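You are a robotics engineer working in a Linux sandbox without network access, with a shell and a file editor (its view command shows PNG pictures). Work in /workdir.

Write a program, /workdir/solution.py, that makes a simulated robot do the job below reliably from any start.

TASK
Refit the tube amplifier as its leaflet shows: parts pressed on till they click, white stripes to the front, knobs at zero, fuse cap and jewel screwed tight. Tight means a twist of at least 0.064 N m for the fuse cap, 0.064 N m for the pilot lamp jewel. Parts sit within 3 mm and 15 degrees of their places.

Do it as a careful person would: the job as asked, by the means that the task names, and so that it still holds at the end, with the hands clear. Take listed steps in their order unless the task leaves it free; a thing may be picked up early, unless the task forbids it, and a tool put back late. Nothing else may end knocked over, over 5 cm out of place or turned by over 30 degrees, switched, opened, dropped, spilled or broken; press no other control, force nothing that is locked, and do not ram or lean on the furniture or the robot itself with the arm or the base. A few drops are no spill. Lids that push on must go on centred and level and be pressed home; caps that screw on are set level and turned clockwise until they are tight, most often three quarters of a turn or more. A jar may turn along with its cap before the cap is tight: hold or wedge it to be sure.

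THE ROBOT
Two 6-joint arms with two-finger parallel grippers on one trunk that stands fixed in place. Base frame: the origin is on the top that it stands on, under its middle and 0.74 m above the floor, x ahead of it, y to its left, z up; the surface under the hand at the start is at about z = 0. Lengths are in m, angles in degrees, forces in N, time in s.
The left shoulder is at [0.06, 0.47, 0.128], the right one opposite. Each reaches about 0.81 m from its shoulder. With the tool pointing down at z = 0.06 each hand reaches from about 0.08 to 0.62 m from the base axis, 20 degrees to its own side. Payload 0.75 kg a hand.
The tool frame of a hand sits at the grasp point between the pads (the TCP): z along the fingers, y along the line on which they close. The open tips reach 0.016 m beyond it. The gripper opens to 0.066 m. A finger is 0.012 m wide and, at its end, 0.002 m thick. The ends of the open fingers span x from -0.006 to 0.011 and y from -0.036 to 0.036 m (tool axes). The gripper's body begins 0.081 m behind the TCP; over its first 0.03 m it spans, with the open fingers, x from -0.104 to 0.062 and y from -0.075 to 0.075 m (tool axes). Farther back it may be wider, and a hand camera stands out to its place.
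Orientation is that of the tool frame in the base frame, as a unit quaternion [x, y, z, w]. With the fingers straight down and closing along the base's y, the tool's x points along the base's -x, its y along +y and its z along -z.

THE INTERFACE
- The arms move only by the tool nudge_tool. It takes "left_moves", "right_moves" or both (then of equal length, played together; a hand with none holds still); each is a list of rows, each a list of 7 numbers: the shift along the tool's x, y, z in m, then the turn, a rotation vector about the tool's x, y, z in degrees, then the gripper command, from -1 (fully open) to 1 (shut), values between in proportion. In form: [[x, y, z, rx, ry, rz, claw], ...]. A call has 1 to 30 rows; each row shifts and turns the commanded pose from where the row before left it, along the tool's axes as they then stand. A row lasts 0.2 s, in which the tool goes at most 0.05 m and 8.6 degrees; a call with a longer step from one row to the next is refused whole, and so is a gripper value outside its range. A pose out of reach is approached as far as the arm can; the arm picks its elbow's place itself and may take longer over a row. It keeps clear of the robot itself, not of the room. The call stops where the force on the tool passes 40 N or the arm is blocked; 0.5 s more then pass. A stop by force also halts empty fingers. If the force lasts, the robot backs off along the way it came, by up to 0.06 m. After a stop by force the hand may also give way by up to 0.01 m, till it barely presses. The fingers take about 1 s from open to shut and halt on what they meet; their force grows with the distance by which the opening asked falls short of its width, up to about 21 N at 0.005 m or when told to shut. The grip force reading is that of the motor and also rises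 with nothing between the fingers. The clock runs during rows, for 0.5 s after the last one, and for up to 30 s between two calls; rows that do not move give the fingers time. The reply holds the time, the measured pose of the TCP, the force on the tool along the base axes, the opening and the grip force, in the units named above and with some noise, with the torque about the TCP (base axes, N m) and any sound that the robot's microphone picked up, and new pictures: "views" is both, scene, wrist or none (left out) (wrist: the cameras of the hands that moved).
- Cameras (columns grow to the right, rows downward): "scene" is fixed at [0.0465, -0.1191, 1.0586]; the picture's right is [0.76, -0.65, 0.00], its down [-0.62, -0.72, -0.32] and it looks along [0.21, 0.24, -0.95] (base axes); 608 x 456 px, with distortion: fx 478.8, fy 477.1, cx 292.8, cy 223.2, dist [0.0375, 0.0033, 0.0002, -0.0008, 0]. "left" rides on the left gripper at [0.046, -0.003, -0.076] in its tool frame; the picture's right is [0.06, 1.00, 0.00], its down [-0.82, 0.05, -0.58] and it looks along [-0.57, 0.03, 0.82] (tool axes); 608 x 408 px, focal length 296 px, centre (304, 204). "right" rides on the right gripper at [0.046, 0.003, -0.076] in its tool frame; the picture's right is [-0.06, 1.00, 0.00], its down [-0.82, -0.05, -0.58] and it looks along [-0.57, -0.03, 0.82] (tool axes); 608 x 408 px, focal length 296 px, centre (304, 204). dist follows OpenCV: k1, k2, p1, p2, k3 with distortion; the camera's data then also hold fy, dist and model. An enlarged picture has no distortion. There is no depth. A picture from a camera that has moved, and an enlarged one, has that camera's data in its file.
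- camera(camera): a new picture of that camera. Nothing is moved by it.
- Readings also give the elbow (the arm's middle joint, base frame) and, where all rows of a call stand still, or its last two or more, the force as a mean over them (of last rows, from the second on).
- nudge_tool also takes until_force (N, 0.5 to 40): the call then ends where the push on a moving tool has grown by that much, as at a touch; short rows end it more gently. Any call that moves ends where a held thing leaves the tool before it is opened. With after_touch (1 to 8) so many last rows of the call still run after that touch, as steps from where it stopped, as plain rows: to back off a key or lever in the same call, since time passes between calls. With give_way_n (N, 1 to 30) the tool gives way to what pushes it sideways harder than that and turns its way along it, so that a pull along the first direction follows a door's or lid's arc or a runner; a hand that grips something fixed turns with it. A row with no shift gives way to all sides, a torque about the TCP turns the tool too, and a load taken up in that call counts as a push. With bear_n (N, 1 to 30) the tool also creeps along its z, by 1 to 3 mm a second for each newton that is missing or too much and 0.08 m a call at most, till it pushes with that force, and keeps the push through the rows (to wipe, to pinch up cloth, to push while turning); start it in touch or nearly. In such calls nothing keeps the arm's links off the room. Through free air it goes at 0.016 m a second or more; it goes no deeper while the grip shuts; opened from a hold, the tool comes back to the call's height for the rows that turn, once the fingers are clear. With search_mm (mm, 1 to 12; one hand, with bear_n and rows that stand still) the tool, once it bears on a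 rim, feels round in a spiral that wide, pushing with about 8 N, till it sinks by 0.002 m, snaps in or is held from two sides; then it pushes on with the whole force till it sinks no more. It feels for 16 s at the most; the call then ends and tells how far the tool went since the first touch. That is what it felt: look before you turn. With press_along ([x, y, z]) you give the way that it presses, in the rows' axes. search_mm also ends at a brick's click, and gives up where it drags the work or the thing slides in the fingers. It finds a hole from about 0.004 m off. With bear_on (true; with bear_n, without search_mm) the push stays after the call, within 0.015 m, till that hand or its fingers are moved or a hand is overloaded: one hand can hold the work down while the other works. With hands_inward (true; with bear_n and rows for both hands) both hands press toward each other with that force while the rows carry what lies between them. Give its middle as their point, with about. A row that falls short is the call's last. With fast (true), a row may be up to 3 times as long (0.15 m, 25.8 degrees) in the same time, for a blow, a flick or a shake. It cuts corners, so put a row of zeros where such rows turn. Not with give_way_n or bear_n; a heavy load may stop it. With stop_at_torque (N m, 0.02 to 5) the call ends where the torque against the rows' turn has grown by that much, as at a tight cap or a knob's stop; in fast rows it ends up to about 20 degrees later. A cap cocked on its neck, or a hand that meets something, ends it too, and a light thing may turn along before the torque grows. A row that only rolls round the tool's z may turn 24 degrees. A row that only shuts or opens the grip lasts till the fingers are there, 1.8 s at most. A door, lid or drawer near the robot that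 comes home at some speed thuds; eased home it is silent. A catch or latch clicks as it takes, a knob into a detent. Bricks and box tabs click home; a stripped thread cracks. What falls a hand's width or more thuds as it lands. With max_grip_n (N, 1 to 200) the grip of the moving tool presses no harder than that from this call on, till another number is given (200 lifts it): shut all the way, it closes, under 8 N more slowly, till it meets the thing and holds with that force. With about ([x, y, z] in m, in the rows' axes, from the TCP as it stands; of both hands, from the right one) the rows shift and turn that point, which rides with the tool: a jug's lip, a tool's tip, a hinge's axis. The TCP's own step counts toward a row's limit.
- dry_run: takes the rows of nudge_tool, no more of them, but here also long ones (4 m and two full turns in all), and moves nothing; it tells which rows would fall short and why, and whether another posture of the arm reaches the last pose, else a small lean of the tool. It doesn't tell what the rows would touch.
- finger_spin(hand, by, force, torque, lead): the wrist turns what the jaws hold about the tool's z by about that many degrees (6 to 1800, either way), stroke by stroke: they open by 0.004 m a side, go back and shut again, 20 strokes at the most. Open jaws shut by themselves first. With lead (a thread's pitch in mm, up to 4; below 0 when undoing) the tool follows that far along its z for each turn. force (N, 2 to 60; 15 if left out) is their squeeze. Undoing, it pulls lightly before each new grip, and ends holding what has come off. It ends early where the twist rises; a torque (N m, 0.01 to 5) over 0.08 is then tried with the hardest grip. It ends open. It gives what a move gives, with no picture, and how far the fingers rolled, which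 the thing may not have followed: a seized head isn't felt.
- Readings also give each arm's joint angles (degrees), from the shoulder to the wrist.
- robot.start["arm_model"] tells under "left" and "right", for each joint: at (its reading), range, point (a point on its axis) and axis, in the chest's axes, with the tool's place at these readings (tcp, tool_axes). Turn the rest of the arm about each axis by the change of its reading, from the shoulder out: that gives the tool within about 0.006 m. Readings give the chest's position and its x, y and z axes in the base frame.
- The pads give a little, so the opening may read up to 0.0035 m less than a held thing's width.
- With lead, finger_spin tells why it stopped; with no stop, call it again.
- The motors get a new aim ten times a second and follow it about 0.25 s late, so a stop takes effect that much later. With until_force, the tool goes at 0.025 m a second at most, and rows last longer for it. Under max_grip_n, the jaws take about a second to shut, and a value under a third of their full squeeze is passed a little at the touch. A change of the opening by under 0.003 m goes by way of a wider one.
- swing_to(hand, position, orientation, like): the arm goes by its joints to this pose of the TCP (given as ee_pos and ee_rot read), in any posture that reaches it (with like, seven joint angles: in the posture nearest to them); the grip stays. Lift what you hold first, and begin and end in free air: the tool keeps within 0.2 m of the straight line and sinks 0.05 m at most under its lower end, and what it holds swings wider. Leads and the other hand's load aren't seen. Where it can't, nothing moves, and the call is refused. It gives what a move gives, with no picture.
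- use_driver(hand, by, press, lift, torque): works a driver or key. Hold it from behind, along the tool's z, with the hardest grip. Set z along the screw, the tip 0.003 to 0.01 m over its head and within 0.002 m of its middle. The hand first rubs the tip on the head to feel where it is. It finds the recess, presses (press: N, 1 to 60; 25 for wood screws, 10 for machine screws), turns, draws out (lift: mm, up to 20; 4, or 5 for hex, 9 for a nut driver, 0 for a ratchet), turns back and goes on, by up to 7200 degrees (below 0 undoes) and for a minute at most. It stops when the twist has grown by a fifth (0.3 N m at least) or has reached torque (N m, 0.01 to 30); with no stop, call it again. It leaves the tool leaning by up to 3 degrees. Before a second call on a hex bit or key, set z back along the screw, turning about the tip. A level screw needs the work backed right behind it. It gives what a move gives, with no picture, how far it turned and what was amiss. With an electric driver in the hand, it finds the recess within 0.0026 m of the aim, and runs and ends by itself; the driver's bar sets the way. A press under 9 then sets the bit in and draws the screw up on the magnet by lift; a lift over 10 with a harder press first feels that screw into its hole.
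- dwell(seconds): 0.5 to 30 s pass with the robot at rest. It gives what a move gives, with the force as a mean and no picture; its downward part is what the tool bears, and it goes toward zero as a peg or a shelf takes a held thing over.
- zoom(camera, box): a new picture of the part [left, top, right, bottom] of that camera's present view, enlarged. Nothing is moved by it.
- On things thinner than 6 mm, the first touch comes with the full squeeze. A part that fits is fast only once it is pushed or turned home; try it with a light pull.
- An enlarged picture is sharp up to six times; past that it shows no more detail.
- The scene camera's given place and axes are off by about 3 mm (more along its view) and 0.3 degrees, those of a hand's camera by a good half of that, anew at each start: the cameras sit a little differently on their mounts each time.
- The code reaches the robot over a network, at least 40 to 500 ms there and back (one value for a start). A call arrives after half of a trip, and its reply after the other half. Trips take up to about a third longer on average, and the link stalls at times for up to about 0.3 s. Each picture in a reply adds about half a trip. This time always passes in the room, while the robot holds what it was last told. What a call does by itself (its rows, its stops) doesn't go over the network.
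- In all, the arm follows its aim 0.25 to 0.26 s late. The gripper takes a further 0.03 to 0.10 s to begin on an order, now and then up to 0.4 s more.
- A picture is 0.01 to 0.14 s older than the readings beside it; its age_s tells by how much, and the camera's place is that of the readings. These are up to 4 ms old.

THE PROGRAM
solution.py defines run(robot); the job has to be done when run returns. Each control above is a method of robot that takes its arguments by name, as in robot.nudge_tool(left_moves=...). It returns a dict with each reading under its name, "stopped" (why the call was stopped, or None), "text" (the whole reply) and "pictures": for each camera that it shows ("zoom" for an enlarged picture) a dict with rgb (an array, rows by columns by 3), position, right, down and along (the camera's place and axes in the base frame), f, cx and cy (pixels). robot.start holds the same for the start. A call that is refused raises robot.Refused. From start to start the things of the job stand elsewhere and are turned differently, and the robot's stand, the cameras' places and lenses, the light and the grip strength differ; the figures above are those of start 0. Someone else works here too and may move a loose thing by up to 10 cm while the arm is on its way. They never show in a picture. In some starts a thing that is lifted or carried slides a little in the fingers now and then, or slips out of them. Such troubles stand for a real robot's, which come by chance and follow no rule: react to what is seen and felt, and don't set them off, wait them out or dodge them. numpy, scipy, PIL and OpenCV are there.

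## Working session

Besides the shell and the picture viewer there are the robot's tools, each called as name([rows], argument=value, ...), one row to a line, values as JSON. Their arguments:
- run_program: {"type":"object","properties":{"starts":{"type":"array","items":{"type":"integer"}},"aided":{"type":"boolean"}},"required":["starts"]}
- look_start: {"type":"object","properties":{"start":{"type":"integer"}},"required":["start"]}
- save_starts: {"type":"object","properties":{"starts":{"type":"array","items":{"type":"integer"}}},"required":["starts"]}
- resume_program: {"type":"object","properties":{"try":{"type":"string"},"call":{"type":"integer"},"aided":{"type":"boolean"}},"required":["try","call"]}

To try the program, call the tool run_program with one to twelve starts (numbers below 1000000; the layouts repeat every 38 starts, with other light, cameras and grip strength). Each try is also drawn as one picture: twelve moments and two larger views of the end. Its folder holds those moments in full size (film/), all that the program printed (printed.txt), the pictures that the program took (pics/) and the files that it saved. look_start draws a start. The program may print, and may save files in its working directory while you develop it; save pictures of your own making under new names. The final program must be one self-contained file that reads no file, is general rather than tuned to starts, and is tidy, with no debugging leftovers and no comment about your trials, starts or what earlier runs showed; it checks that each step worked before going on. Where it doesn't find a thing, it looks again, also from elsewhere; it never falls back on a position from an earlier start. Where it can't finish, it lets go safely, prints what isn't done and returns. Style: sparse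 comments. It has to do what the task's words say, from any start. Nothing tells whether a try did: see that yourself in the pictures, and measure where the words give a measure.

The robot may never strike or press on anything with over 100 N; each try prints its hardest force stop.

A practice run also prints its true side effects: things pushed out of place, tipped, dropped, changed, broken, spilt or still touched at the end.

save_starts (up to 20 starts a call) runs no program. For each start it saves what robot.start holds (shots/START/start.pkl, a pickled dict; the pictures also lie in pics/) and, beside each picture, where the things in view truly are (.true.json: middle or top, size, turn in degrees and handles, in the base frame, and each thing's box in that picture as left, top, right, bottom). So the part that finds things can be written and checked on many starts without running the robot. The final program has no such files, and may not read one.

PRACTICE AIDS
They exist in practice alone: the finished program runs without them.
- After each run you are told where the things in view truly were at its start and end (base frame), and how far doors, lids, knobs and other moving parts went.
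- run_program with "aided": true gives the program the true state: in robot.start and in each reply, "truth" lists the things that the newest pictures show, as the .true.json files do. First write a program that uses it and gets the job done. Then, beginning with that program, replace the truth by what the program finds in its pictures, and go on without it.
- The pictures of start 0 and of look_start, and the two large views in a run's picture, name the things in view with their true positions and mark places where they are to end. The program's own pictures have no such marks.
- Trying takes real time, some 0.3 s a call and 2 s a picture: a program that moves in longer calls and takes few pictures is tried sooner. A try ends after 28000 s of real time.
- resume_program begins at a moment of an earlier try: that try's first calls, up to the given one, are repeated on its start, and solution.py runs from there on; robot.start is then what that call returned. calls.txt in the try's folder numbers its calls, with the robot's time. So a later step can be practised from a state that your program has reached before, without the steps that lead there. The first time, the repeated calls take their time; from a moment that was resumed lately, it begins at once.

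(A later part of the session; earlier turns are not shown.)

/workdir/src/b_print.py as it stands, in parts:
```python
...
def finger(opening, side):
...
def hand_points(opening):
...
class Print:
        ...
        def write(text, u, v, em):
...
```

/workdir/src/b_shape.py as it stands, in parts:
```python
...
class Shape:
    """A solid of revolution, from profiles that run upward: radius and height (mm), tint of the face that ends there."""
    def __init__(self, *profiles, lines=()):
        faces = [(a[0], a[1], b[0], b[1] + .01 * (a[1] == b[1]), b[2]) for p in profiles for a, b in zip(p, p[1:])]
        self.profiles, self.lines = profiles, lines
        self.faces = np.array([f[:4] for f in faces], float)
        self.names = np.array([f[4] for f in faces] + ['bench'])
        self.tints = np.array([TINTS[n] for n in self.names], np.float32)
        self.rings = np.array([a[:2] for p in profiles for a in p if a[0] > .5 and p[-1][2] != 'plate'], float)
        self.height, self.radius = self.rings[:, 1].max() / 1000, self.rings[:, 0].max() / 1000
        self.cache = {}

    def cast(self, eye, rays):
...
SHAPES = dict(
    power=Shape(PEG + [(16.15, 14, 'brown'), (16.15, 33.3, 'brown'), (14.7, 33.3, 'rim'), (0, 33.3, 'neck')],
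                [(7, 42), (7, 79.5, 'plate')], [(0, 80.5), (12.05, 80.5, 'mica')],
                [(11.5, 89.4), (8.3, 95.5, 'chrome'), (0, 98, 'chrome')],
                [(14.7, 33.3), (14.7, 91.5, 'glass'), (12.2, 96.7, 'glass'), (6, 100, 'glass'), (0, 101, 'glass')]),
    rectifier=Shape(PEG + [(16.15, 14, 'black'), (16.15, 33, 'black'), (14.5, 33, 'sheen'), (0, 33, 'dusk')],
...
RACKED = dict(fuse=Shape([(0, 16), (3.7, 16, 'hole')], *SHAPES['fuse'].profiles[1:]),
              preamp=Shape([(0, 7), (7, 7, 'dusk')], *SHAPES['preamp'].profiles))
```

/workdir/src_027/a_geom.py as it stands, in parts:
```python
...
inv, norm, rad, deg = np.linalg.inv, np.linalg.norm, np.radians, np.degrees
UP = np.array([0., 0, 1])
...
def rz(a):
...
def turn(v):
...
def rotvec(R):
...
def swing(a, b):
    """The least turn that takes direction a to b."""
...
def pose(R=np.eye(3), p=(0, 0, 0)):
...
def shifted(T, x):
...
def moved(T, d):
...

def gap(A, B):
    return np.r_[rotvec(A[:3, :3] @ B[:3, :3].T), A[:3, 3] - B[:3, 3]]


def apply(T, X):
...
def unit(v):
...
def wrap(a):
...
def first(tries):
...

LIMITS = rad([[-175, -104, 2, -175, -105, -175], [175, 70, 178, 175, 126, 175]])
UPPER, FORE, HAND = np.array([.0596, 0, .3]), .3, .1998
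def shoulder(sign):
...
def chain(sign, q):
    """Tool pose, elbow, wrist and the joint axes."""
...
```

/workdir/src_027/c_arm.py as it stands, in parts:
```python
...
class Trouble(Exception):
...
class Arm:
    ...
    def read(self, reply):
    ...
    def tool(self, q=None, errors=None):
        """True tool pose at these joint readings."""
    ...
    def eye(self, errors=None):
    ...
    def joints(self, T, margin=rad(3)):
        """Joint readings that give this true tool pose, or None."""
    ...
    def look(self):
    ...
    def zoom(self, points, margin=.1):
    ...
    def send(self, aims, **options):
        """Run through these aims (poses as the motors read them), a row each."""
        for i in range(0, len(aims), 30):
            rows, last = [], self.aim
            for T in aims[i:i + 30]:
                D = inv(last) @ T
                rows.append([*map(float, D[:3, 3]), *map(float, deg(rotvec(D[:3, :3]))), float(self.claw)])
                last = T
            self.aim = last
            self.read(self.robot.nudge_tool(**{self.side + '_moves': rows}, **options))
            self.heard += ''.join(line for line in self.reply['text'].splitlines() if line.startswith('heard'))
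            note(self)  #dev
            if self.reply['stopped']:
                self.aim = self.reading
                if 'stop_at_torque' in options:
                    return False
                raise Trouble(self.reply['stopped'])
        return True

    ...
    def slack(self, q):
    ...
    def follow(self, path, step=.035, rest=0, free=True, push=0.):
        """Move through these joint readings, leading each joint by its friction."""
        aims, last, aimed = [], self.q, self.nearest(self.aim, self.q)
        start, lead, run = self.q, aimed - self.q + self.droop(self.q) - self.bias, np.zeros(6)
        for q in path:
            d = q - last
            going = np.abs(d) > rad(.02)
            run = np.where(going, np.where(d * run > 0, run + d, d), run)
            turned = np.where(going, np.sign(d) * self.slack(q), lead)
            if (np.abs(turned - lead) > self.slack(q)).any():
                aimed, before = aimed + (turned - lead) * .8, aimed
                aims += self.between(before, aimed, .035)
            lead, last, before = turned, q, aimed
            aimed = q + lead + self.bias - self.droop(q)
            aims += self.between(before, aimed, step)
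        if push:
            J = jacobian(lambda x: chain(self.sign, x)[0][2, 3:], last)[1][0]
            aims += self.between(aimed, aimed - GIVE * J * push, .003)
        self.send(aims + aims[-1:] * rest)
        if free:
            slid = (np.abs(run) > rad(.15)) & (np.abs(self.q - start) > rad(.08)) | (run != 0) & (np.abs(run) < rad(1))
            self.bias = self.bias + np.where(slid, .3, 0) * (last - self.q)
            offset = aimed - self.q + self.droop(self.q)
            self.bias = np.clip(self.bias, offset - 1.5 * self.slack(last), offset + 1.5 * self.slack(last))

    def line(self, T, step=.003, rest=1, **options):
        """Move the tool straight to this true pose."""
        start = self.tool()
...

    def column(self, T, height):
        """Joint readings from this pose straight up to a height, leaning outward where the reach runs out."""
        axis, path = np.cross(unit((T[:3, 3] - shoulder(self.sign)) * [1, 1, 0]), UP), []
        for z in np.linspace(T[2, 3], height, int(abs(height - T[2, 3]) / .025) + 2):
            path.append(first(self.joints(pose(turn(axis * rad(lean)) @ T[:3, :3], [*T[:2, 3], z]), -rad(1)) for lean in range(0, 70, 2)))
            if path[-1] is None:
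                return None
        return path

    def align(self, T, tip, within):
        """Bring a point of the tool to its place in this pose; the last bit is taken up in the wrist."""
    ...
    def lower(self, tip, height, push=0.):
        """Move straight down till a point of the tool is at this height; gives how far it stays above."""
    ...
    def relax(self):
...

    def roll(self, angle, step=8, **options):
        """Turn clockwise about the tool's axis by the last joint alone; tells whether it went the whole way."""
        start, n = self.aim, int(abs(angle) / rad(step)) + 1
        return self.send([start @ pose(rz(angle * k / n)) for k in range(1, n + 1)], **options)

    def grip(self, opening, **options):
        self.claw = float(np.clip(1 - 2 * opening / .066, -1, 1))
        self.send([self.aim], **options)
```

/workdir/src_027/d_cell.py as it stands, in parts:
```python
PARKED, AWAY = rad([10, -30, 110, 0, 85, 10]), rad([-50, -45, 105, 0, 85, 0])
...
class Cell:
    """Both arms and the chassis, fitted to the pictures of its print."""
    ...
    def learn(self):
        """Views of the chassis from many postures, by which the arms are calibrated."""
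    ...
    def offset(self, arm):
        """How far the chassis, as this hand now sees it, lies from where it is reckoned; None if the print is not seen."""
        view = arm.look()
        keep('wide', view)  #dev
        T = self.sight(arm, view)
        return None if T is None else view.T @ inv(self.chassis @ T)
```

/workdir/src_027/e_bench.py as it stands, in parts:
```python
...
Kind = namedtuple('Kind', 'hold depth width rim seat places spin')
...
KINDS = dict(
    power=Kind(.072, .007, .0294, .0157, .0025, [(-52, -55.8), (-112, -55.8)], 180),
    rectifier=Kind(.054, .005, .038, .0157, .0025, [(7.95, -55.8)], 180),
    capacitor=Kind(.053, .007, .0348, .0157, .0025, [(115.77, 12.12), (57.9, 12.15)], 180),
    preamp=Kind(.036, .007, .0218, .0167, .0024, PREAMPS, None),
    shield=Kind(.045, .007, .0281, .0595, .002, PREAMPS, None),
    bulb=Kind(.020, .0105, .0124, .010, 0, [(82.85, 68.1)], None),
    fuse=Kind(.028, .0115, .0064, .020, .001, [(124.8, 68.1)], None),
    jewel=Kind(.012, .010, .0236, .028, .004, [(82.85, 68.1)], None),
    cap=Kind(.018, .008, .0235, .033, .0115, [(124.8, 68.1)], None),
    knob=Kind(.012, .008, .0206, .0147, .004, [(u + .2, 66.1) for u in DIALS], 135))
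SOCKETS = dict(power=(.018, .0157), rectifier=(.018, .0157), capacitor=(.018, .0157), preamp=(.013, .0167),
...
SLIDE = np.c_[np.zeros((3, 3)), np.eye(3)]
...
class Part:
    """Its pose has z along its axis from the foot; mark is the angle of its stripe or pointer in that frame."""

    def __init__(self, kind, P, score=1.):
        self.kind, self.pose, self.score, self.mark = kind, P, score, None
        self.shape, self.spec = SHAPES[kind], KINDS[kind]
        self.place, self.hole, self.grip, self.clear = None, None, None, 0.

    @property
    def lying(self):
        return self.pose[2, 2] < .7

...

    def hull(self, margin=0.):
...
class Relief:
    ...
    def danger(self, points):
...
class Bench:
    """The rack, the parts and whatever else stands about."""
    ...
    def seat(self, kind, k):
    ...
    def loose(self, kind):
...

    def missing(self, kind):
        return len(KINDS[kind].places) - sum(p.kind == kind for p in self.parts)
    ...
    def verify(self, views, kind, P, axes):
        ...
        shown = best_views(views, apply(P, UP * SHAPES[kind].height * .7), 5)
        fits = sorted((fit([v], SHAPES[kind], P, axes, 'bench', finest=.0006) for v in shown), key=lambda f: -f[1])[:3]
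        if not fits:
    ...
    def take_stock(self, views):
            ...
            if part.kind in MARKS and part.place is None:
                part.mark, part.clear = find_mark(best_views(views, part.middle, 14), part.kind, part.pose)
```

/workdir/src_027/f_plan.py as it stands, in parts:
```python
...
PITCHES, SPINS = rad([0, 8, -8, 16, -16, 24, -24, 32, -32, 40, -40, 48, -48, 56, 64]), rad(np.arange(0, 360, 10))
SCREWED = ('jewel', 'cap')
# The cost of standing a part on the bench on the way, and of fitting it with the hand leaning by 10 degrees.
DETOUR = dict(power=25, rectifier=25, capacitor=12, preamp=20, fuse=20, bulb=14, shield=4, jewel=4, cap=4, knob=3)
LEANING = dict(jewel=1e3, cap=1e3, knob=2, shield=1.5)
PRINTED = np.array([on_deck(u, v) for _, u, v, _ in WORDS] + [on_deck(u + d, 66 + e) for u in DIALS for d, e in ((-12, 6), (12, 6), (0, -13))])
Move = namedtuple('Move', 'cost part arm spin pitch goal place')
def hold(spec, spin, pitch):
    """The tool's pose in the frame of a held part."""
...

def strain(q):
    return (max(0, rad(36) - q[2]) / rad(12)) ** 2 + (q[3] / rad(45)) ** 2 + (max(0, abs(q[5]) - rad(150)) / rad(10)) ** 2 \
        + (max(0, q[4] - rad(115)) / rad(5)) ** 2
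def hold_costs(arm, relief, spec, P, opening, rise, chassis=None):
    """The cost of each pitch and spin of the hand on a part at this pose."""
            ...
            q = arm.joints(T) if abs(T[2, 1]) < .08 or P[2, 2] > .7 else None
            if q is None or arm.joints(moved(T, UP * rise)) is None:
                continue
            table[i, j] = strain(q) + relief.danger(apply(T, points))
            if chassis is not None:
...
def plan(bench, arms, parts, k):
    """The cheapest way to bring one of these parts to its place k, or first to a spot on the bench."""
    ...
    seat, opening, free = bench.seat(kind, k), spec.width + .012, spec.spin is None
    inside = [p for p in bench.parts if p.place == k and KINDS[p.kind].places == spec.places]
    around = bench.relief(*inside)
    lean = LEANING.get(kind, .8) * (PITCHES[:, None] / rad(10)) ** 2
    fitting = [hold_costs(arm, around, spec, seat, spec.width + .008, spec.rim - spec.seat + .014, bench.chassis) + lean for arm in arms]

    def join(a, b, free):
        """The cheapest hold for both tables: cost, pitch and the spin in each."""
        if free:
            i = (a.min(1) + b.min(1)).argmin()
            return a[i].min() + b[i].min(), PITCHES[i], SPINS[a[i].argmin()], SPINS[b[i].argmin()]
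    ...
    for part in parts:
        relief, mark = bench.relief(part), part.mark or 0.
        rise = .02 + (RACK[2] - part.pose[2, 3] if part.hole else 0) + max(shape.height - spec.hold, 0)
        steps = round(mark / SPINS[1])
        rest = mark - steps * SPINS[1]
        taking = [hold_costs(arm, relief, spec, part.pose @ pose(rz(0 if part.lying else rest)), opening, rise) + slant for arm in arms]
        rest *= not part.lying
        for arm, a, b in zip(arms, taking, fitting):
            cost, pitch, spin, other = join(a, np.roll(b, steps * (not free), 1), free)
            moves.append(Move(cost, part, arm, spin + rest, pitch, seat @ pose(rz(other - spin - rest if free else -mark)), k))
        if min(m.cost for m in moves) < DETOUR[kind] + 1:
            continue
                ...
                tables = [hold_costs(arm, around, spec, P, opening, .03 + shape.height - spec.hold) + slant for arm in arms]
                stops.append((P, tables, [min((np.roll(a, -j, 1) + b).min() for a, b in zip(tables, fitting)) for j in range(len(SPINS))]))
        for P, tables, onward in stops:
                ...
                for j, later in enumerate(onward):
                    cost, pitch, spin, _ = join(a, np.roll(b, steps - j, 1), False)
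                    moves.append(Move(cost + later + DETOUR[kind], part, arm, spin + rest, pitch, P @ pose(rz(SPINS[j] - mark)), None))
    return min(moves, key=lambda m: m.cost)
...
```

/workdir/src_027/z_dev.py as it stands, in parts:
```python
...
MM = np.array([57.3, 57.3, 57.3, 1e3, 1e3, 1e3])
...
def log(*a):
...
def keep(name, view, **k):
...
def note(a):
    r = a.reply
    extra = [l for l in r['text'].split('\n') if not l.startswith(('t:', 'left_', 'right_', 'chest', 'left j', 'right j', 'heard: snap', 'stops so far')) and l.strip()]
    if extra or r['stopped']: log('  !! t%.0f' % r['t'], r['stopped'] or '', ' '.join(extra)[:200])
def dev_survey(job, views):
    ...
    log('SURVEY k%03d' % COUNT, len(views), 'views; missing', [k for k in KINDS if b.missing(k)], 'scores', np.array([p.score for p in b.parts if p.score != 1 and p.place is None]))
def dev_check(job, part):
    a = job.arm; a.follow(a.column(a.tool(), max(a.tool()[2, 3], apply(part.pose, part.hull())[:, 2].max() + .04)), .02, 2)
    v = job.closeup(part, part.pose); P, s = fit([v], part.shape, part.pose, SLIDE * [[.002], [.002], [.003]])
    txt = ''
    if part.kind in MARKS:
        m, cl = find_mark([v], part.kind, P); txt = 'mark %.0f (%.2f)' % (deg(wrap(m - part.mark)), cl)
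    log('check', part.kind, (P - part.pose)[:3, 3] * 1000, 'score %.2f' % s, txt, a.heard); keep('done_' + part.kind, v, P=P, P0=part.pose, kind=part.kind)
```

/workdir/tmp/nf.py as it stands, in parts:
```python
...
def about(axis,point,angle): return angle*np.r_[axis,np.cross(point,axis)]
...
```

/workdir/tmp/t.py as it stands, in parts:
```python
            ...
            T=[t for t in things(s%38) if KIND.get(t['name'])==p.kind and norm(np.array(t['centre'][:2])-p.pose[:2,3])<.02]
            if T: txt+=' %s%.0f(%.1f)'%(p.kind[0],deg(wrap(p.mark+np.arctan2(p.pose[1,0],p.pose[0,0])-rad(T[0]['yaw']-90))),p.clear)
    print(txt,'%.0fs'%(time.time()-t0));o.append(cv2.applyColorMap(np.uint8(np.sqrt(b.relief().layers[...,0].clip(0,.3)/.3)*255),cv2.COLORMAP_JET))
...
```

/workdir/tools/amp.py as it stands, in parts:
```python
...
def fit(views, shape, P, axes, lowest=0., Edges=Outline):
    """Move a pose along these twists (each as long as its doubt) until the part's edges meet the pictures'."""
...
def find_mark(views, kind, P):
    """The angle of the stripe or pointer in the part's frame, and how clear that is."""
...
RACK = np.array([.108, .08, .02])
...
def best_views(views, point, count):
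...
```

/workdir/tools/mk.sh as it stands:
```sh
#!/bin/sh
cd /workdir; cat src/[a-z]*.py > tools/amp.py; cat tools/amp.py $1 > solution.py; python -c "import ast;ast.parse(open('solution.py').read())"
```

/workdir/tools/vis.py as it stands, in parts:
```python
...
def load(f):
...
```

```bash
cd /workdir; python - <<'E'
def sub(f,*pairs):
    s=open(f).read()
    for a,b in pairs:
        assert s.count(a)==1,(f,a,s.count(a))
        s=s.replace(a,b)
    open(f,'w').write(s)
sub('src/a_geom.py',("[[-175, -104, 2, -175","[[-175, -104, 24, -175"),
("def gap(A, B):",'''def about(axis, point, angle):
    """The twist that turns a pose about a point, given from its origin."""
    return angle * np.r_[axis, np.cross(point, axis)]


def gap(A, B):'''))
sub('src/c_arm.py',
('''                self.aim = self.reading
                if 'stop_at_torque' in options:
                    return False
''','''                self.aim, self.bias = self.reading, np.zeros(6)
                if 'torque grew' in self.reply['stopped']:
                    return False
'''),
('''offset + 1.5 * self.slack(last))
''','''offset + 1.5 * self.slack(last))
            if (np.abs(self.bias) > self.slack(last) + rad(.2)).any():
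                self.aim, self.bias = chain(self.sign, aimed - self.bias)[0], np.zeros(6)
'''),
('''    def column(self, T, height):
        """Joint readings from this pose straight up to a height, leaning outward where the reach runs out."""
        axis, path = np.cross(unit((T[:3, 3] - shoulder(self.sign)) * [1, 1, 0]), UP), []
        for z in np.linspace(T[2, 3], height, int(abs(height - T[2, 3]) / .025) + 2):
            path.append(first(self.joints(pose(turn(axis * rad(lean)) @ T[:3, :3], [*T[:2, 3], z]), -rad(1)) for lean in range(0, 70, 2)))
            if path[-1] is None:
                return None
        return path
''','''    def within_reach(self, T, tip=np.zeros(3), leans=np.r_[0:6:.5, 6:70:2]):
        """This pose, leant outward about a point of the tool as far as the arm needs, or None."""
        axis, point = np.cross(unit((T[:3, 3] - shoulder(self.sign)) * [1, 1, 0]), UP), apply(T, tip)
        turns = (turn(axis * rad(lean)) @ T[:3, :3] for lean in leans)
        return first(P if self.joints(P, 0) is not None else None for P in (pose(R, point - R @ tip) for R in turns))

    def column(self, T, height):
        """Joint readings from this pose straight up to a height, or None."""
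        path = []
        for z in np.linspace(T[2, 3], height, int(abs(height - T[2, 3]) / .025) + 2):
            P = self.within_reach(pose(T[:3, :3], [*T[:2, 3], z]))
            if P is None:
                return None
            path.append(self.joints(P, 0))
        return path

    def reach(self, T, tip, within, step=.003):
        """Go to a pose, and closely with this point of the tool."""
        T = self.within_reach(T, tip)
        if T is None:
            raise Trouble('out of reach')
        if norm(apply(self.tool(), tip) - apply(T, tip)) > within or norm(gap(self.tool(), T)[:3]) > rad(1.2):
            self.line(T, step)
        self.align(T, tip, within)

    def lift(self, height, step=.005, rest=0):
        self.follow(self.column(self.tool(), self.tool()[2, 3] + height)[1:], step, rest, free=False)
'''),
('''    def roll(self, angle, step=8, **options):
        """Turn clockwise about the tool's axis by the last joint alone; tells whether it went the whole way."""
        start, n = self.aim, int(abs(angle) / rad(step)) + 1
        return self.send([start @ pose(rz(angle * k / n)) for k in range(1, n + 1)], **options)

    def grip(self, opening, **options):
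        self.claw = float(np.clip(1 - 2 * opening / .066, -1, 1))
        self.send([self.aim], **options)
''','''    def grip(self, opening, roll=0., step=22, **options):
        """Set the fingers, then turn clockwise by the last joint alone; tells whether it went the whole way."""
        self.claw, n = float(np.clip(1 - 2 * opening / .066, -1, 1)), int(np.ceil(abs(roll) / rad(step)))
        return self.send([self.aim @ pose(rz(angle)) for angle in np.linspace(0, roll, n + 1)], **options)
'''))
sub('src/e_bench.py',
('''    """Its pose has z along its axis from the foot; mark is the angle of its stripe or pointer in that frame."""''','''    """Its pose has z along its axis from the foot, and x toward its stripe or pointer."""'''),
("self.kind, self.pose, self.score, self.mark = kind, P, score, None","self.kind, self.pose, self.score = kind, P, score"),
("self.place, self.hole, self.grip, self.clear = None, None, None, 0.","self.place, self.hole, self.grip, self.width = None, None, None, 0."),
("fit([v], SHAPES[kind], P, axes, 'bench', finest=.0006)","fit([v], SHAPES[kind], P, axes, Edges=Silhouette)"),
("                part.mark, part.clear = find_mark(best_views(views, part.middle, 14), part.kind, part.pose)",
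 "                part.pose = part.pose @ pose(rz(find_mark(best_views(views, part.middle, 14), part.kind, part.pose)[0]))"),
("preamp=Kind(.036, .007, .0218, .0167,","preamp=Kind(.036, .007, .0218, .010,"),
("fuse=Kind(.028, .0115,","fuse=Kind(.027, .011,"),
("knob=Kind(.012, .008,","knob=Kind(.013, .009,"))
sub('src/f_plan.py',
('''def strain(q):
    return (max(0, rad(36) - q[2]) / rad(12)) ** 2 + (q[3]''','''def strain(q):
    return (max(0, rad(42) - q[2]) / rad(10)) ** 2 + (q[3]'''),
('''            if q is None or arm.joints(moved(T, UP * rise)) is None:
                continue
            table[i, j] = strain(q) + relief''','''            q = None if q is None else arm.joints(moved(T, UP * rise))
            if q is None:
                continue
            table[i, j] = strain(q) + relief'''),
('''+ lean for arm in arms]
''','''+ lean for arm in arms]
    if kind in SCREWED:
        for table in fitting:
            room = [np.cumprod([np.roll(table[0], way * j) < table[0].min() + 4 for j in range(1, 6)], 0).sum(0) for way in (1, -1)]
            table[0] += 16 / (1 + room[0] + room[1])
'''),
('''        relief, mark = bench.relief(part), part.mark or 0.
''','''        relief = bench.relief(part)
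'''),
('''        steps = round(mark / SPINS[1])
        rest = mark - steps * SPINS[1]
        taking = [hold_costs(arm, relief, spec, part.pose @ pose(rz(0 if part.lying else rest)), opening, rise) + slant for arm in arms]
        rest *= not part.lying
''','''        taking = [hold_costs(arm, relief, spec, part.pose, opening, rise) + slant for arm in arms]
'''),
('''join(a, np.roll(b, steps * (not free), 1), free)
            moves.append(Move(cost, part, arm, spin + rest, pitch, seat @ pose(rz(other - spin - rest if free else -mark)), k))''',
'''join(a, b, free)
            moves.append(Move(cost, part, arm, spin, pitch, seat @ pose(rz(other - spin)), k))'''),
('''                stops.append((P, tables, [min((np.roll(a, -j, 1) + b).min() for a, b in zip(tables, fitting)) for j in range(len(SPINS))]))''',
'''                onward = [min(join(np.roll(a, -j, 1), b, free)[0] for a, b in zip(tables, fitting)) for j in range(len(SPINS))]
                stops.append((P, tables, onward))'''),
('''join(a, np.roll(b, steps - j, 1), False)
                    moves.append(Move(cost + later + DETOUR[kind], part, arm, spin + rest, pitch, P @ pose(rz(SPINS[j] - mark)), None))''',
'''join(a, np.roll(b, -j, 1), False)
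                    moves.append(Move(cost + later + DETOUR[kind], part, arm, spin, pitch, P @ pose(rz(SPINS[j])), None))'''),
("        if min(m.cost for m in moves) < DETOUR[kind] + 1:","        if min(m.cost for m in moves) < DETOUR[kind] + min(table.min() for table in fitting):"),
("LEANING = dict(jewel=1e3, cap=1e3, knob=2, shield=1.5)","LEANING = dict(jewel=1e3, cap=1e3, knob=1, shield=1.2)"),
("shield=4, jewel=4, cap=4, knob=3)","shield=5, jewel=5, cap=5, knob=4)"))
E
cat > src/g_job.py <<'E'


# ---------------------------------------------------------------- the job

# Parts that go over another one: that part, and the height at which they meet their own socket.
COVERS = dict(shield=('preamp', .0167), jewel=('bulb', .010), cap=('fuse', .019))
AROUND = np.stack(np.mgrid[-16:17, -16:17], -1) * .00025


class Astray(Trouble):
    """A part is not where it was thought to be."""


class Stuck(Trouble):
    """A part does not go into its place."""


class Job:
    def __init__(self, robot):
        self.cell, self.bench = Cell(robot), Bench()
        self.arm, self.load = None, None

    def survey(self):
        self.park()
        views = self.cell.survey(self.cell.learn() if self.cell.chassis is None else ())
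        self.bench.chassis = self.cell.chassis
        self.bench.take_stock(views)
        dev_survey(self, views)  #dev

    def park(self):
        if self.arm is not None:
            self.travel(self.arm.tool(PARKED))
            self.arm = None

    def travel(self, T):
        """Go up, across at the lowest clear height, and down to this pose."""
        arm, here, relief = self.arm, self.arm.tool(), self.bench.relief()
        points, routes = hand_points(round(arm.width, 3)), []
        if self.load is not None:
            points = np.r_[points, apply(self.load.grip, self.load.hull())]
        for z in np.arange(min(here[2, 3], T[2, 3]), .38, .02):
            up, down = (arm.column(P, max(z, P[2, 3])) for P in (here, T))
            if up is None or down is None:
                continue
            for fold in (0, .25, .5):
                via = (up[-1] + down[-1]) / 2 + fold * np.array([0, -1, 1, 0, 0, 0])
                n = int(np.abs((up[-1] - down[-1]) * [3, 3, 2, 1, 1, .6]).max() / .2 + 5 * fold) + 2
                across = np.r_[np.linspace(up[-1], via, n), np.linspace(via, down[-1], n)]
                risk = max(relief.danger(apply(arm.tool(q), points) - .012 * UP) for q in across)
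                routes.append((risk + z + .1 * fold, up[1:] + up[-1:] * 2 + [via, down[-1]], down[::-1]))
                if risk == 0:
                    break
            if min(route[0] for route in routes) < z + .02:
                break
        if not routes:
            raise Trouble('out of reach')
        cost, over, down = min(routes, key=lambda route: route[0])
        for path in (over, down[:1], down[:1]):
            arm.follow(path, rest=2)
            miss = norm((arm.tool() - arm.tool(down[0]))[:3, 3])
            log('travel cost %.2f miss %.0f' % (cost, miss * 1000)) if cost > .5 or miss > .008 else 0  #dev
            if miss < .006:
                break
        if norm(down[0] - down[-1]) > .001:
            arm.follow(down[1:], .025, 2)

    def closeup(self, part, P):
        return self.arm.zoom(apply(P, part.hull(.005)), .3)

    def examine(self, part, H):
        """Look at a part from just over it, with the hand at H in its frame, and correct its pose."""
        kind, shape, lowest = part.kind, part.shape, 0
        if part.hole:
            shape, lowest = RACKED.get(kind, shape), RACK[2] - part.pose[2, 3] - .001
        above = apply(part.pose, part.hull())[:, 2].max() + .018 - apply(part.pose @ H, finger(0, 1))[:, 2].min()
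        for _ in range(3):
            self.travel(moved(part.pose @ H, UP * above))
            view = self.closeup(part, part.pose)
            P, score = fit([view], shape.plain, part.pose, SLIDE * [[.005], [.005], [.0012]], lowest)
            if kind in ('knob', 'capacitor'):
                angle, clear = find_mark([view], kind, P)
                P = P @ pose(rz(angle * (clear > .15)))
            if shape.lines:
                P, score = fit([view], shape, P, [*SLIDE * .0012, about(UP, UP, .03)])
            log('examine', kind, gap(P, part.pose)[2:] * MM[2:], 'score %.2f' % score)  #dev
            keep('ex_' + kind, view, P=P, P0=part.pose, kind=kind)  #dev
            if score < .33:
                break
            shift, part.pose = norm((P - part.pose)[:2, 3]), P
            if shift < .007:
                return above
        raise Astray(f'the {kind} is not where it was seen')

    def take(self, move):
        """Pick up the part of this move; tells whether the move still holds."""
        part, spec = move.part, move.part.spec
        if self.arm is not move.arm:
            self.park()
        arm = self.arm = move.arm
        H, before = hold(spec, move.spin, move.pitch), part.pose
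        arm.grip(spec.width + .012, max_grip_n=200)
        above = self.examine(part, H)
        change = gap(part.pose, before)
        if norm(change[3:5]) > .008 or norm(change[:3]) > rad(12):
            return False
        arm.reach(moved(part.pose @ H, UP * (above - .008)), np.zeros(3), .0022, .008)
        self.grasp(part, H)
        if part.hole:
            self.bench.emptied.append(part.hole)
        arm.lift(.02 if part.hole else .008)
        part.hole = None
        return True

    def grasp(self, part, H):
        arm, spec = self.arm, part.spec
        arm.reach(part.pose @ H, np.zeros(3), .001, .008)
        arm.grip(0)
        log('grip', part.kind, 'w %.1f' % (arm.width * 1000), gap(arm.tool(), part.pose @ H) * MM)  #dev
        if not max(spec.width - .007, .003) < arm.width < spec.width + .002:
            arm.grip(spec.width + .012)
            raise Astray(f'the {part.kind} was missed')
        G = inv(arm.tool()) @ part.pose
        part.grip, part.width, part.place = moved(G, [0, -apply(G, UP * spec.hold)[1], 0]), arm.width, None
        self.load = part

    def holding(self):
        return self.load is not None and self.arm.width > .6 * self.load.width

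    def held_view(self):
        view = self.closeup(self.load, self.arm.tool() @ self.load.grip)
        view.T, view.open[:] = self.arm.eye(), 1
        return view

    def refit(self, views):
        """Correct the held part's pose in the hand; it may have slid."""
        part, G = self.load, self.load.grip
        if not self.holding():
            raise Astray(f'the {part.kind} has slipped out')
        axis, middle, fits = G[:3, 2], G[:3, 2] * part.spec.hold, []
        for slide, tilt in ((.0012, .03), (.005, .12)):
            axes = [*SLIDE * [[slide], [.0007], [slide]], about([0, 1, 0], middle, tilt), about([1, 0, 0], middle, .0005 / part.shape.height)]
            fits.append(fit(views, part.shape, G, axes + [about(axis, axis, .04)] * bool(part.shape.lines)))
        G, score = fits[fits[1][1] > fits[0][1] + .05]
        if part.kind == 'capacitor':
            angle, clear = find_mark(views, part.kind, G)
            G = G @ pose(rz(angle * (clear > .5)))
        log('refit', gap(G, part.grip) * MM, 'wide %.2f score %.2f' % (fits[1][1], score))  #dev
        for v in views[-1:]: keep('held_' + part.kind, v, P=G, P0=part.grip, kind=part.kind)  #dev
        if score > .28:
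            part.grip = G

    def foot(self):
        return apply(self.arm.tool(), self.load.grip[:3, 3])

    def release(self, P, place=None, room=.009):
        arm, part = self.arm, self.load
        arm.relax()
        arm.grip(part.spec.width + room, max_grip_n=200)
        part.pose, part.place, part.grip, self.load = P, place, None, None

    def set_down(self, P):
        """Stand the held part on the bench or in a hole of the rack."""
        self.travel(moved(P @ inv(self.load.grip), UP * .03))
        self.refit([self.held_view()])
        self.hover(P, .005 + (RACK[2] if P[2, 3] > .0035 else 0), .001)
        short = self.arm.lower(self.load.grip[:3, 3], P[2, 3] - .0035)
        log('set down short %.1f' % (short * 1000))  #dev
        self.release(pose(P[:3, :3], [*self.foot()[:2], P[2, 3]]), room=.012)

    def present(self, seat):
        """Hold the part just over its socket; gives its seated pose as this hand sees it."""
        arm, part = self.arm, self.load
        views, offsets = [], []
        for above in part.spec.rim - part.spec.seat + np.array([.04, .014]):
            T = moved(seat @ inv(part.grip), UP * above)
            if views:
                arm.follow(arm.column(T, T[2, 3])[:1], .012, 2)
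            else:
                self.travel(T)
            seen = self.cell.offset(arm)
            log('pnp', None if seen is None else (apply(seen, seat[:3, 3]) - seat[:3, 3]) * 1000)  #dev
            offsets += [] if seen is None else [gap(seen @ seat, seat)]
            views.append(self.held_view())
            self.refit(views)
        return shifted(seat, np.mean(offsets, 0)) if offsets else seat

    def hover(self, S, above, within=.0004):
        """Bring the held part in line with a pose, so far over it."""
        part = self.load
        self.arm.reach(moved(S @ inv(part.grip), UP * above), part.grip[:3, 3], within)
        log('hover', gap(self.arm.tool() @ part.grip, moved(S, UP * above)) * MM)  #dev

    def plunges(self, S, rim, depth, count=14):
        """Try the likeliest spots round the socket in turn; yields how far the foot has sunk under the rim."""
        arm, part, lip = self.arm, self.load, rim - self.load.spec.seat
        square = (AROUND ** 2).sum(-1)
        odds = np.exp(-square / .0008 ** 2) + .06 * np.exp(-square / .0024 ** 2)
        for n in range(count):
            spot = AROUND.reshape(-1, 2)[cv2.GaussianBlur(odds, (0, 0), 3).argmax()]
            spin = (0, 1, -1)[n % 3] * rad(7) * (n > 5 and part.kind in ('power', 'rectifier'))
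            self.hover(moved(S @ pose(rz(spin)), [*spot, 0]), lip + .0028)
            arm.lower(part.grip[:3, 3], S[2, 3] + lip - depth)
            reached = self.foot() - S[:3, 3]
            log('plunge %d aim' % n, spot * 1000, 'at', reached[:2] * 1000, 'depth %.1f' % ((lip - reached[2]) * 1000), arm.heard)  #dev
            yield lip - reached[2]
            odds *= 1 - .85 * np.exp(-(norm(AROUND - reached[:2], axis=-1) / .0011) ** 4)
            arm.relax()
            arm.lift(S[2, 3] + lip + .009 - self.foot()[2], .004, 2)
            self.refit([self.held_view()])
        raise Stuck(f'the {part.kind} does not go in')

    def press(self, tip, height, forces=(5, 10, 15, 20, 24)):
        """Press down to this height, harder and harder, till it clicks."""
        for force in (0, *forces):
            if 'snap' in self.arm.heard:
                break
            above = self.arm.lower(tip, height - .001 if not force else 1, force) if not force else self.arm.lower(tip, 1, force)
            above = apply(self.arm.tool(), tip)[2] - height
            log('press %d' % force, '%.1f' % (above * 1000), self.arm.heard)  #dev
            if above > .006 and force >= 10:
                break
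        return 'snap' in self.arm.heard

    def plug(self, seat, k):
        S, part = self.present(seat), self.load
        self.arm.heard = ''
        for depth in self.plunges(S, part.spec.rim, .0055):
            if (depth > .0022 or 'snap' in self.arm.heard) and self.press(part.grip[:3, 3], S[2, 3]):
                return self.release(seat, k)
            self.arm.heard = ''

    def drop_in(self, seat, k):
        """Start the fuse in its bore and let it slide home."""
        arm, S, part = self.arm, self.present(seat), self.load
        H = inv(part.grip)
        for depth in self.plunges(S, part.spec.rim, .005, 24):
            if depth > .002 and arm.lower(part.grip[:3, 3], self.foot()[2] - .006) < .004:
                break
        short = arm.lower(part.grip[:3, 3], S[2, 3] + .005)
        log('fuse short %.1f' % (short * 1000))  #dev
        self.release(seat, k)

    def slide_over(self, seat):
        """Lower the held part over the one in its socket, to just short of its own."""
        spec, neck = self.load.spec, COVERS[self.load.kind][1]
        S = self.present(seat)
        self.arm.heard = ''
        for height in np.linspace(spec.rim, neck, round((spec.rim - neck) / .011), False):
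            self.hover(S, height + .003 - spec.seat, .0007)
        return S, neck

    def sleeve(self, seat, k):
        """Let the shield slide onto its skirt, then press it home with the fingertips."""
        arm, part = self.arm, self.load
        S, neck = self.slide_over(seat)
        for _ in range(5):
            self.hover(S, neck + .003 - part.spec.seat)
            H, R, top = inv(part.grip), arm.tool()[:3, :3], apply(S, UP * part.shape.height)
            tip = np.array([.0025 + .006 * np.clip(-20 * R[2, 0], -1, 1), 0, .016])
            self.release(seat, k)
            arm.lift(top[2] + .022 - apply(arm.tool(), tip)[2], .008)
            arm.grip(.018)
            arm.reach(pose(R, top + .02 * UP - R @ tip), tip, .001)
            short = arm.lower(tip, top[2] + .007)
            log('shield short %.1f' % (short * 1000), arm.heard)  #dev
            clicked = short < .004 and self.press(tip, top[2], (5, 10, 15))
            rest = max(apply(arm.tool(), tip)[2] - top[2], 0)
            arm.relax()
            if clicked:
                return
            arm.lift(.01)
            arm.grip(part.spec.width + .009)
            part.pose = moved(S, UP * rest)
            self.grasp(part, H)
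            arm.lift(neck + .008 - part.spec.seat - rest, .004, 2)
            self.refit([self.held_view()])
        raise Stuck('the shield does not go on')

    def screw(self, seat, k):
        arm, part, spec = self.arm, self.load, self.load.spec
        S, neck = self.slide_over(seat)
        depths = []
        for depth in self.plunges(S, neck, .008):
            depths.append(depth)
            if depth > .0022 or len(depths) > 3 and depth > max(depths) - .0006:
                break
        relief = self.bench.relief(*self.bench.seated(part.kind, k))
        opening = spec.width + .008
        start = pose(swing(arm.tool()[:3, 2], -UP) @ arm.tool()[:3, :3], [*S[:2, 3], arm.tool()[2, 3]]) @ pose(p=[-.002, 0, 0])
        axis = np.array([.002, 0, spec.depth])
        ahead, back = (self.free_roll(relief, start, opening, way) for way in (1, -1))
        log('roll range %.0f %.0f' % (deg(ahead), deg(back)))  #dev
        turned, stroke = 0, ahead
        while turned < rad(1700):
            before = arm.q[5]
            whole = arm.grip(0, stroke, 12, max_grip_n=10, stop_at_torque=.08) if stroke else True
            turned += abs(arm.q[5] - before)
            log('stroke %.0f' % deg(turned), whole, gap(arm.tool(), start)[3:] * 1000, 'w %.1f' % (arm.width * 1000), arm.reply[arm.side + '_torque'][2], arm.heard, 't%.0f' % arm.reply['t'])  #dev
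            if not whole:
                arm.relax()
            T = moved(start, -UP * min(turned * .0002, .004)) @ pose(rz(-back))
            arm.grip(opening, rotvec(arm.tool()[:3, :3].T @ T[:3, :3])[2])
            if norm(apply(arm.tool(), axis) - apply(T, axis)) > .002:
                arm.align(T, axis, .001)
            stroke = ahead + back
            if not whole:
                before = arm.q[5]
                whole = arm.grip(0, min(stroke, rad(25)), 1.5, max_grip_n=200, stop_at_torque=.1)
                log('tighten %.1f' % deg(abs(arm.q[5] - before)), whole, 'after %.0f' % deg(turned), arm.reply[arm.side + '_torque'][2], arm.heard)  #dev
                if not whole:
                    break
                arm.grip(opening, -min(stroke, rad(25)))
        self.release(seat, k)

    def free_roll(self, relief, T, opening, way):
        """How far the open hand can roll this way."""
        points, angle = hand_points(round(opening, 3)), 0
        limit = max(relief.danger(apply(T, points)), 2) + 2
        while angle < rad(50):
            P = T @ pose(rz(way * (angle + rad(2.5))))
            if self.arm.joints(P, 0) is None or relief.danger(apply(P, points)) > limit:
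                break
            angle += rad(2.5)
        return angle

    def fit_part(self, kind, k):
        mount = dict(fuse=self.drop_in, shield=self.sleeve, jewel=self.screw, cap=self.screw).get(kind, self.plug)
        troubles = 0
        for _ in range(12):
            try:
                if self.load is None:
                    if not self.bench.loose(kind):
                        raise Astray(f'no {kind} is seen')
                    move = plan(self.bench, self.cell.arms, self.bench.loose(kind), k)
                    log('=====', kind, k, move.arm.side, 'cost %.1f pitch %.0f' % (move.cost, deg(move.pitch)), move.part.pose[:3, 3], 'stage' if move.place is None else '', 't %.0f' % max(a.reply['t'] for a in self.cell.arms))  #dev
                    if move.cost > 60:
                        return False
                    if not self.take(move):
                        continue
                if move.place is None:
                    self.set_down(move.goal)
                else:
                    mount(move.goal, k)
                    dev_check(self, move.part)  #dev
                    return True
            except Trouble as trouble:
                log('TROUBLE', trouble)  #dev
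                dev_trouble(self)  #dev
                troubles += 1
                if self.arm is not None:
                    self.arm.relax()
                if self.holding():
                    if isinstance(trouble, Stuck) or troubles > 1:
                        self.set_down(self.load.pose)
                        return False  #dev
                    continue
                if self.load is not None:
                    self.bench.parts.remove(self.load)
                    self.load = None
                if troubles > 1 or not dev_may_survey(): return False  #dev
                self.survey()
        return False


def run(robot):
    job = Job(robot)
    job.survey()
    for kind, spec in KINDS.items():
        for k in range(len(spec.places)):
            try:  #dev
                if kind in COVERS and not job.bench.seated(kind, k) or not job.fit_part(kind, k):
                    print('not done:', kind, k)
            except Exception:  #dev
                import traceback; log(traceback.format_exc()); print('crash', kind, k); return  #dev
    job.park()
E
python - <<'E'
def sub(f,*pairs):
    s=open(f).read()
    for a,b in pairs:
        assert s.count(a)==1,(f,a,s.count(a))
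        s=s.replace(a,b)
    open(f,'w').write(s)
import os;os.chdir('/workdir')
sub('src/g_job.py',("            above = self.arm.lower(tip, height - .001 if not force else 1, force) if not force else self.arm.lower(tip, 1, force)\n","            self.arm.lower(tip, np.inf if force else height - .001, force)\n"))
sub('src/b_shape.py',("        self.cache = {}\n","        self.cache, self.plain = {}, Shape(*profiles) if lines else self\n"))
sub('src/e_bench.py',("    def missing(self, kind):","""    def seated(self, kind, k):
        \"\"\"The parts that are in the socket for this one.\"\"\"
        return [p for p in self.parts if p.place == k and p.spec.places == KINDS[kind].places]

    def missing(self, kind):"""))
sub('src/f_plan.py',("""    inside = [p for p in bench.parts if p.place == k and KINDS[p.kind].places == spec.places]
    around = bench.relief(*inside)""","    around = bench.relief(*bench.seated(kind, k))"))
s=open('src/z_dev.py').read()
s=s[:s.index('def dev_check')]+'''def dev_check(job, part):
    a = job.arm; a.lift(max(.002, apply(part.pose, part.hull())[:, 2].max() + .034 - a.tool()[2, 3]), .02, 2)
    v = job.closeup(part, part.pose); P, s = fit([v], part.shape.plain, part.pose, SLIDE * [[.001], [.001], [.004]])
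    txt = ''
    if part.kind in ('knob', 'capacitor'):
        m, cl = find_mark([v], part.kind, P); txt = 'mark %.0f (%.2f)' % (deg(wrap(m)), cl)
    log('check', part.kind, (P - part.pose)[:3, 3] * 1000, 'score %.2f' % s, txt, a.heard, 'cpu %.0f' % time.process_time()); keep('done_' + part.kind, v, P=P, P0=part.pose, kind=part.kind)
SURVEYS = 0
def dev_may_survey():
    global SURVEYS
    SURVEYS += 1
    return SURVEYS <= 2
def dev_trouble(job):
    if job.arm is not None: keep('trouble', job.arm.look())
'''
s=s.replace("'heard: snap', 'stops so far')) and l.strip()]","'heard: snap', ' stops so far', 'stops so far')) and l.strip() and 'stops so far' not in l[:20]]")
open('src/z_dev.py','w').write(s)
sub('src/d_cell.py',("        keep('wide', view)  #dev\n",""))
E
sh tools/mk.sh; sed -i 's/wrap(p.mark+np.arctan2/wrap(np.arctan2/; s/,p.clear)/,0)/; s/%s%.0f(%.1f)/%s%.0f%.0s/' tmp/t.py; python tmp/t.py 38 39 40 41 42 43 44 45; cat tmp/t2.py
```

```text
38 n=20 minscore 0.62 0.74 0.43 0.66 0.65 0.71 marks p0 p-3 r2 c3 c-2 k-44 k-45 k-40 k-42 25s
39 n=20 minscore 0.63 0.62 0.51 0.70 0.69 0.62 marks p2 p-3 r1 c0 c21 k-44 k-44 k-44 k-44 21s
40 n=20 minscore 0.67 0.72 0.46 0.73 0.61 0.58 marks p1 p-4 r1 c2 c0 k-43 k-44 k-46 k-46 k-44 21s
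41 n=20 minscore 0.59 0.73 0.45 0.71 0.60 0.70 marks p1 p1 r1 c2 c-2 k-43 k-45 k-43 k-41 22s
42 n=20 minscore 0.68 0.73 0.40 0.67 0.59 0.68 marks p2 p-2 r0 c-3 c-0 k-46 k-36 k-43 k-38 22s
43 n=20 minscore 0.58 0.65 0.49 0.67 0.71 0.62 marks p3 p-0 r0 c1 c8 k-44 k-44 k-46 k-44 21s
44 n=19 minscore 0.61 0.65 0.48 0.67 0.58 9.00 marks p1 p-3 r3 c1 c-0 k-43 k-44 k-46 k-44 22s
45 n=20 minscore 0.66 0.70 0.45 0.68 0.62 0.61 marks p-0 p-8 r-1 c-3 c-5 k-43 k-40 k-44 k-42 22s
import sys,types; sys.path.insert(0,'/workdir/tools')
from surv import *
def bench_of(s):
    b=Bench();b.chassis,b.rack,b.clutter,Ps,E=pickle.load(open('tmp/bench%d.pkl'%s,'rb'))
    for d in Ps:
        p=Part(d['kind'],d['pose']);p.mark,p.hole=d['mark'],d['hole'];b.parts.append(p)
    R=types.SimpleNamespace(start=pickle.load(open('shots/%d/start.pkl'%(s%38),'rb')));A=[Arm(R,'left'),Arm(R,'right')]
    for a,e in zip(A,E): a.errors=e
    return b,A
if __name__=='__main__':
  for s in map(int,sys.argv[1:]):
    t0=time.time();b,A=bench_of(s);txt=str(s)
    for kind,spec in KINDS.items():
        txt+=' |'+kind[:4]
        for k in range(len(spec.places)):
            txt+=' '
            for _ in range(3):
                if not b.loose(kind): break
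                m=plan(b,A,b.loose(kind),k);txt+='%s%.0f:%.0f'%(m.arm.side[0].upper(),deg(m.pitch),m.cost);m.part.pose=m.goal;m.part.hole=None;m.part.place=m.place
                if m.place is not None: break
                txt+='>'
    print(txt,'%.0fs'%(time.time()-t0),flush=True)
```

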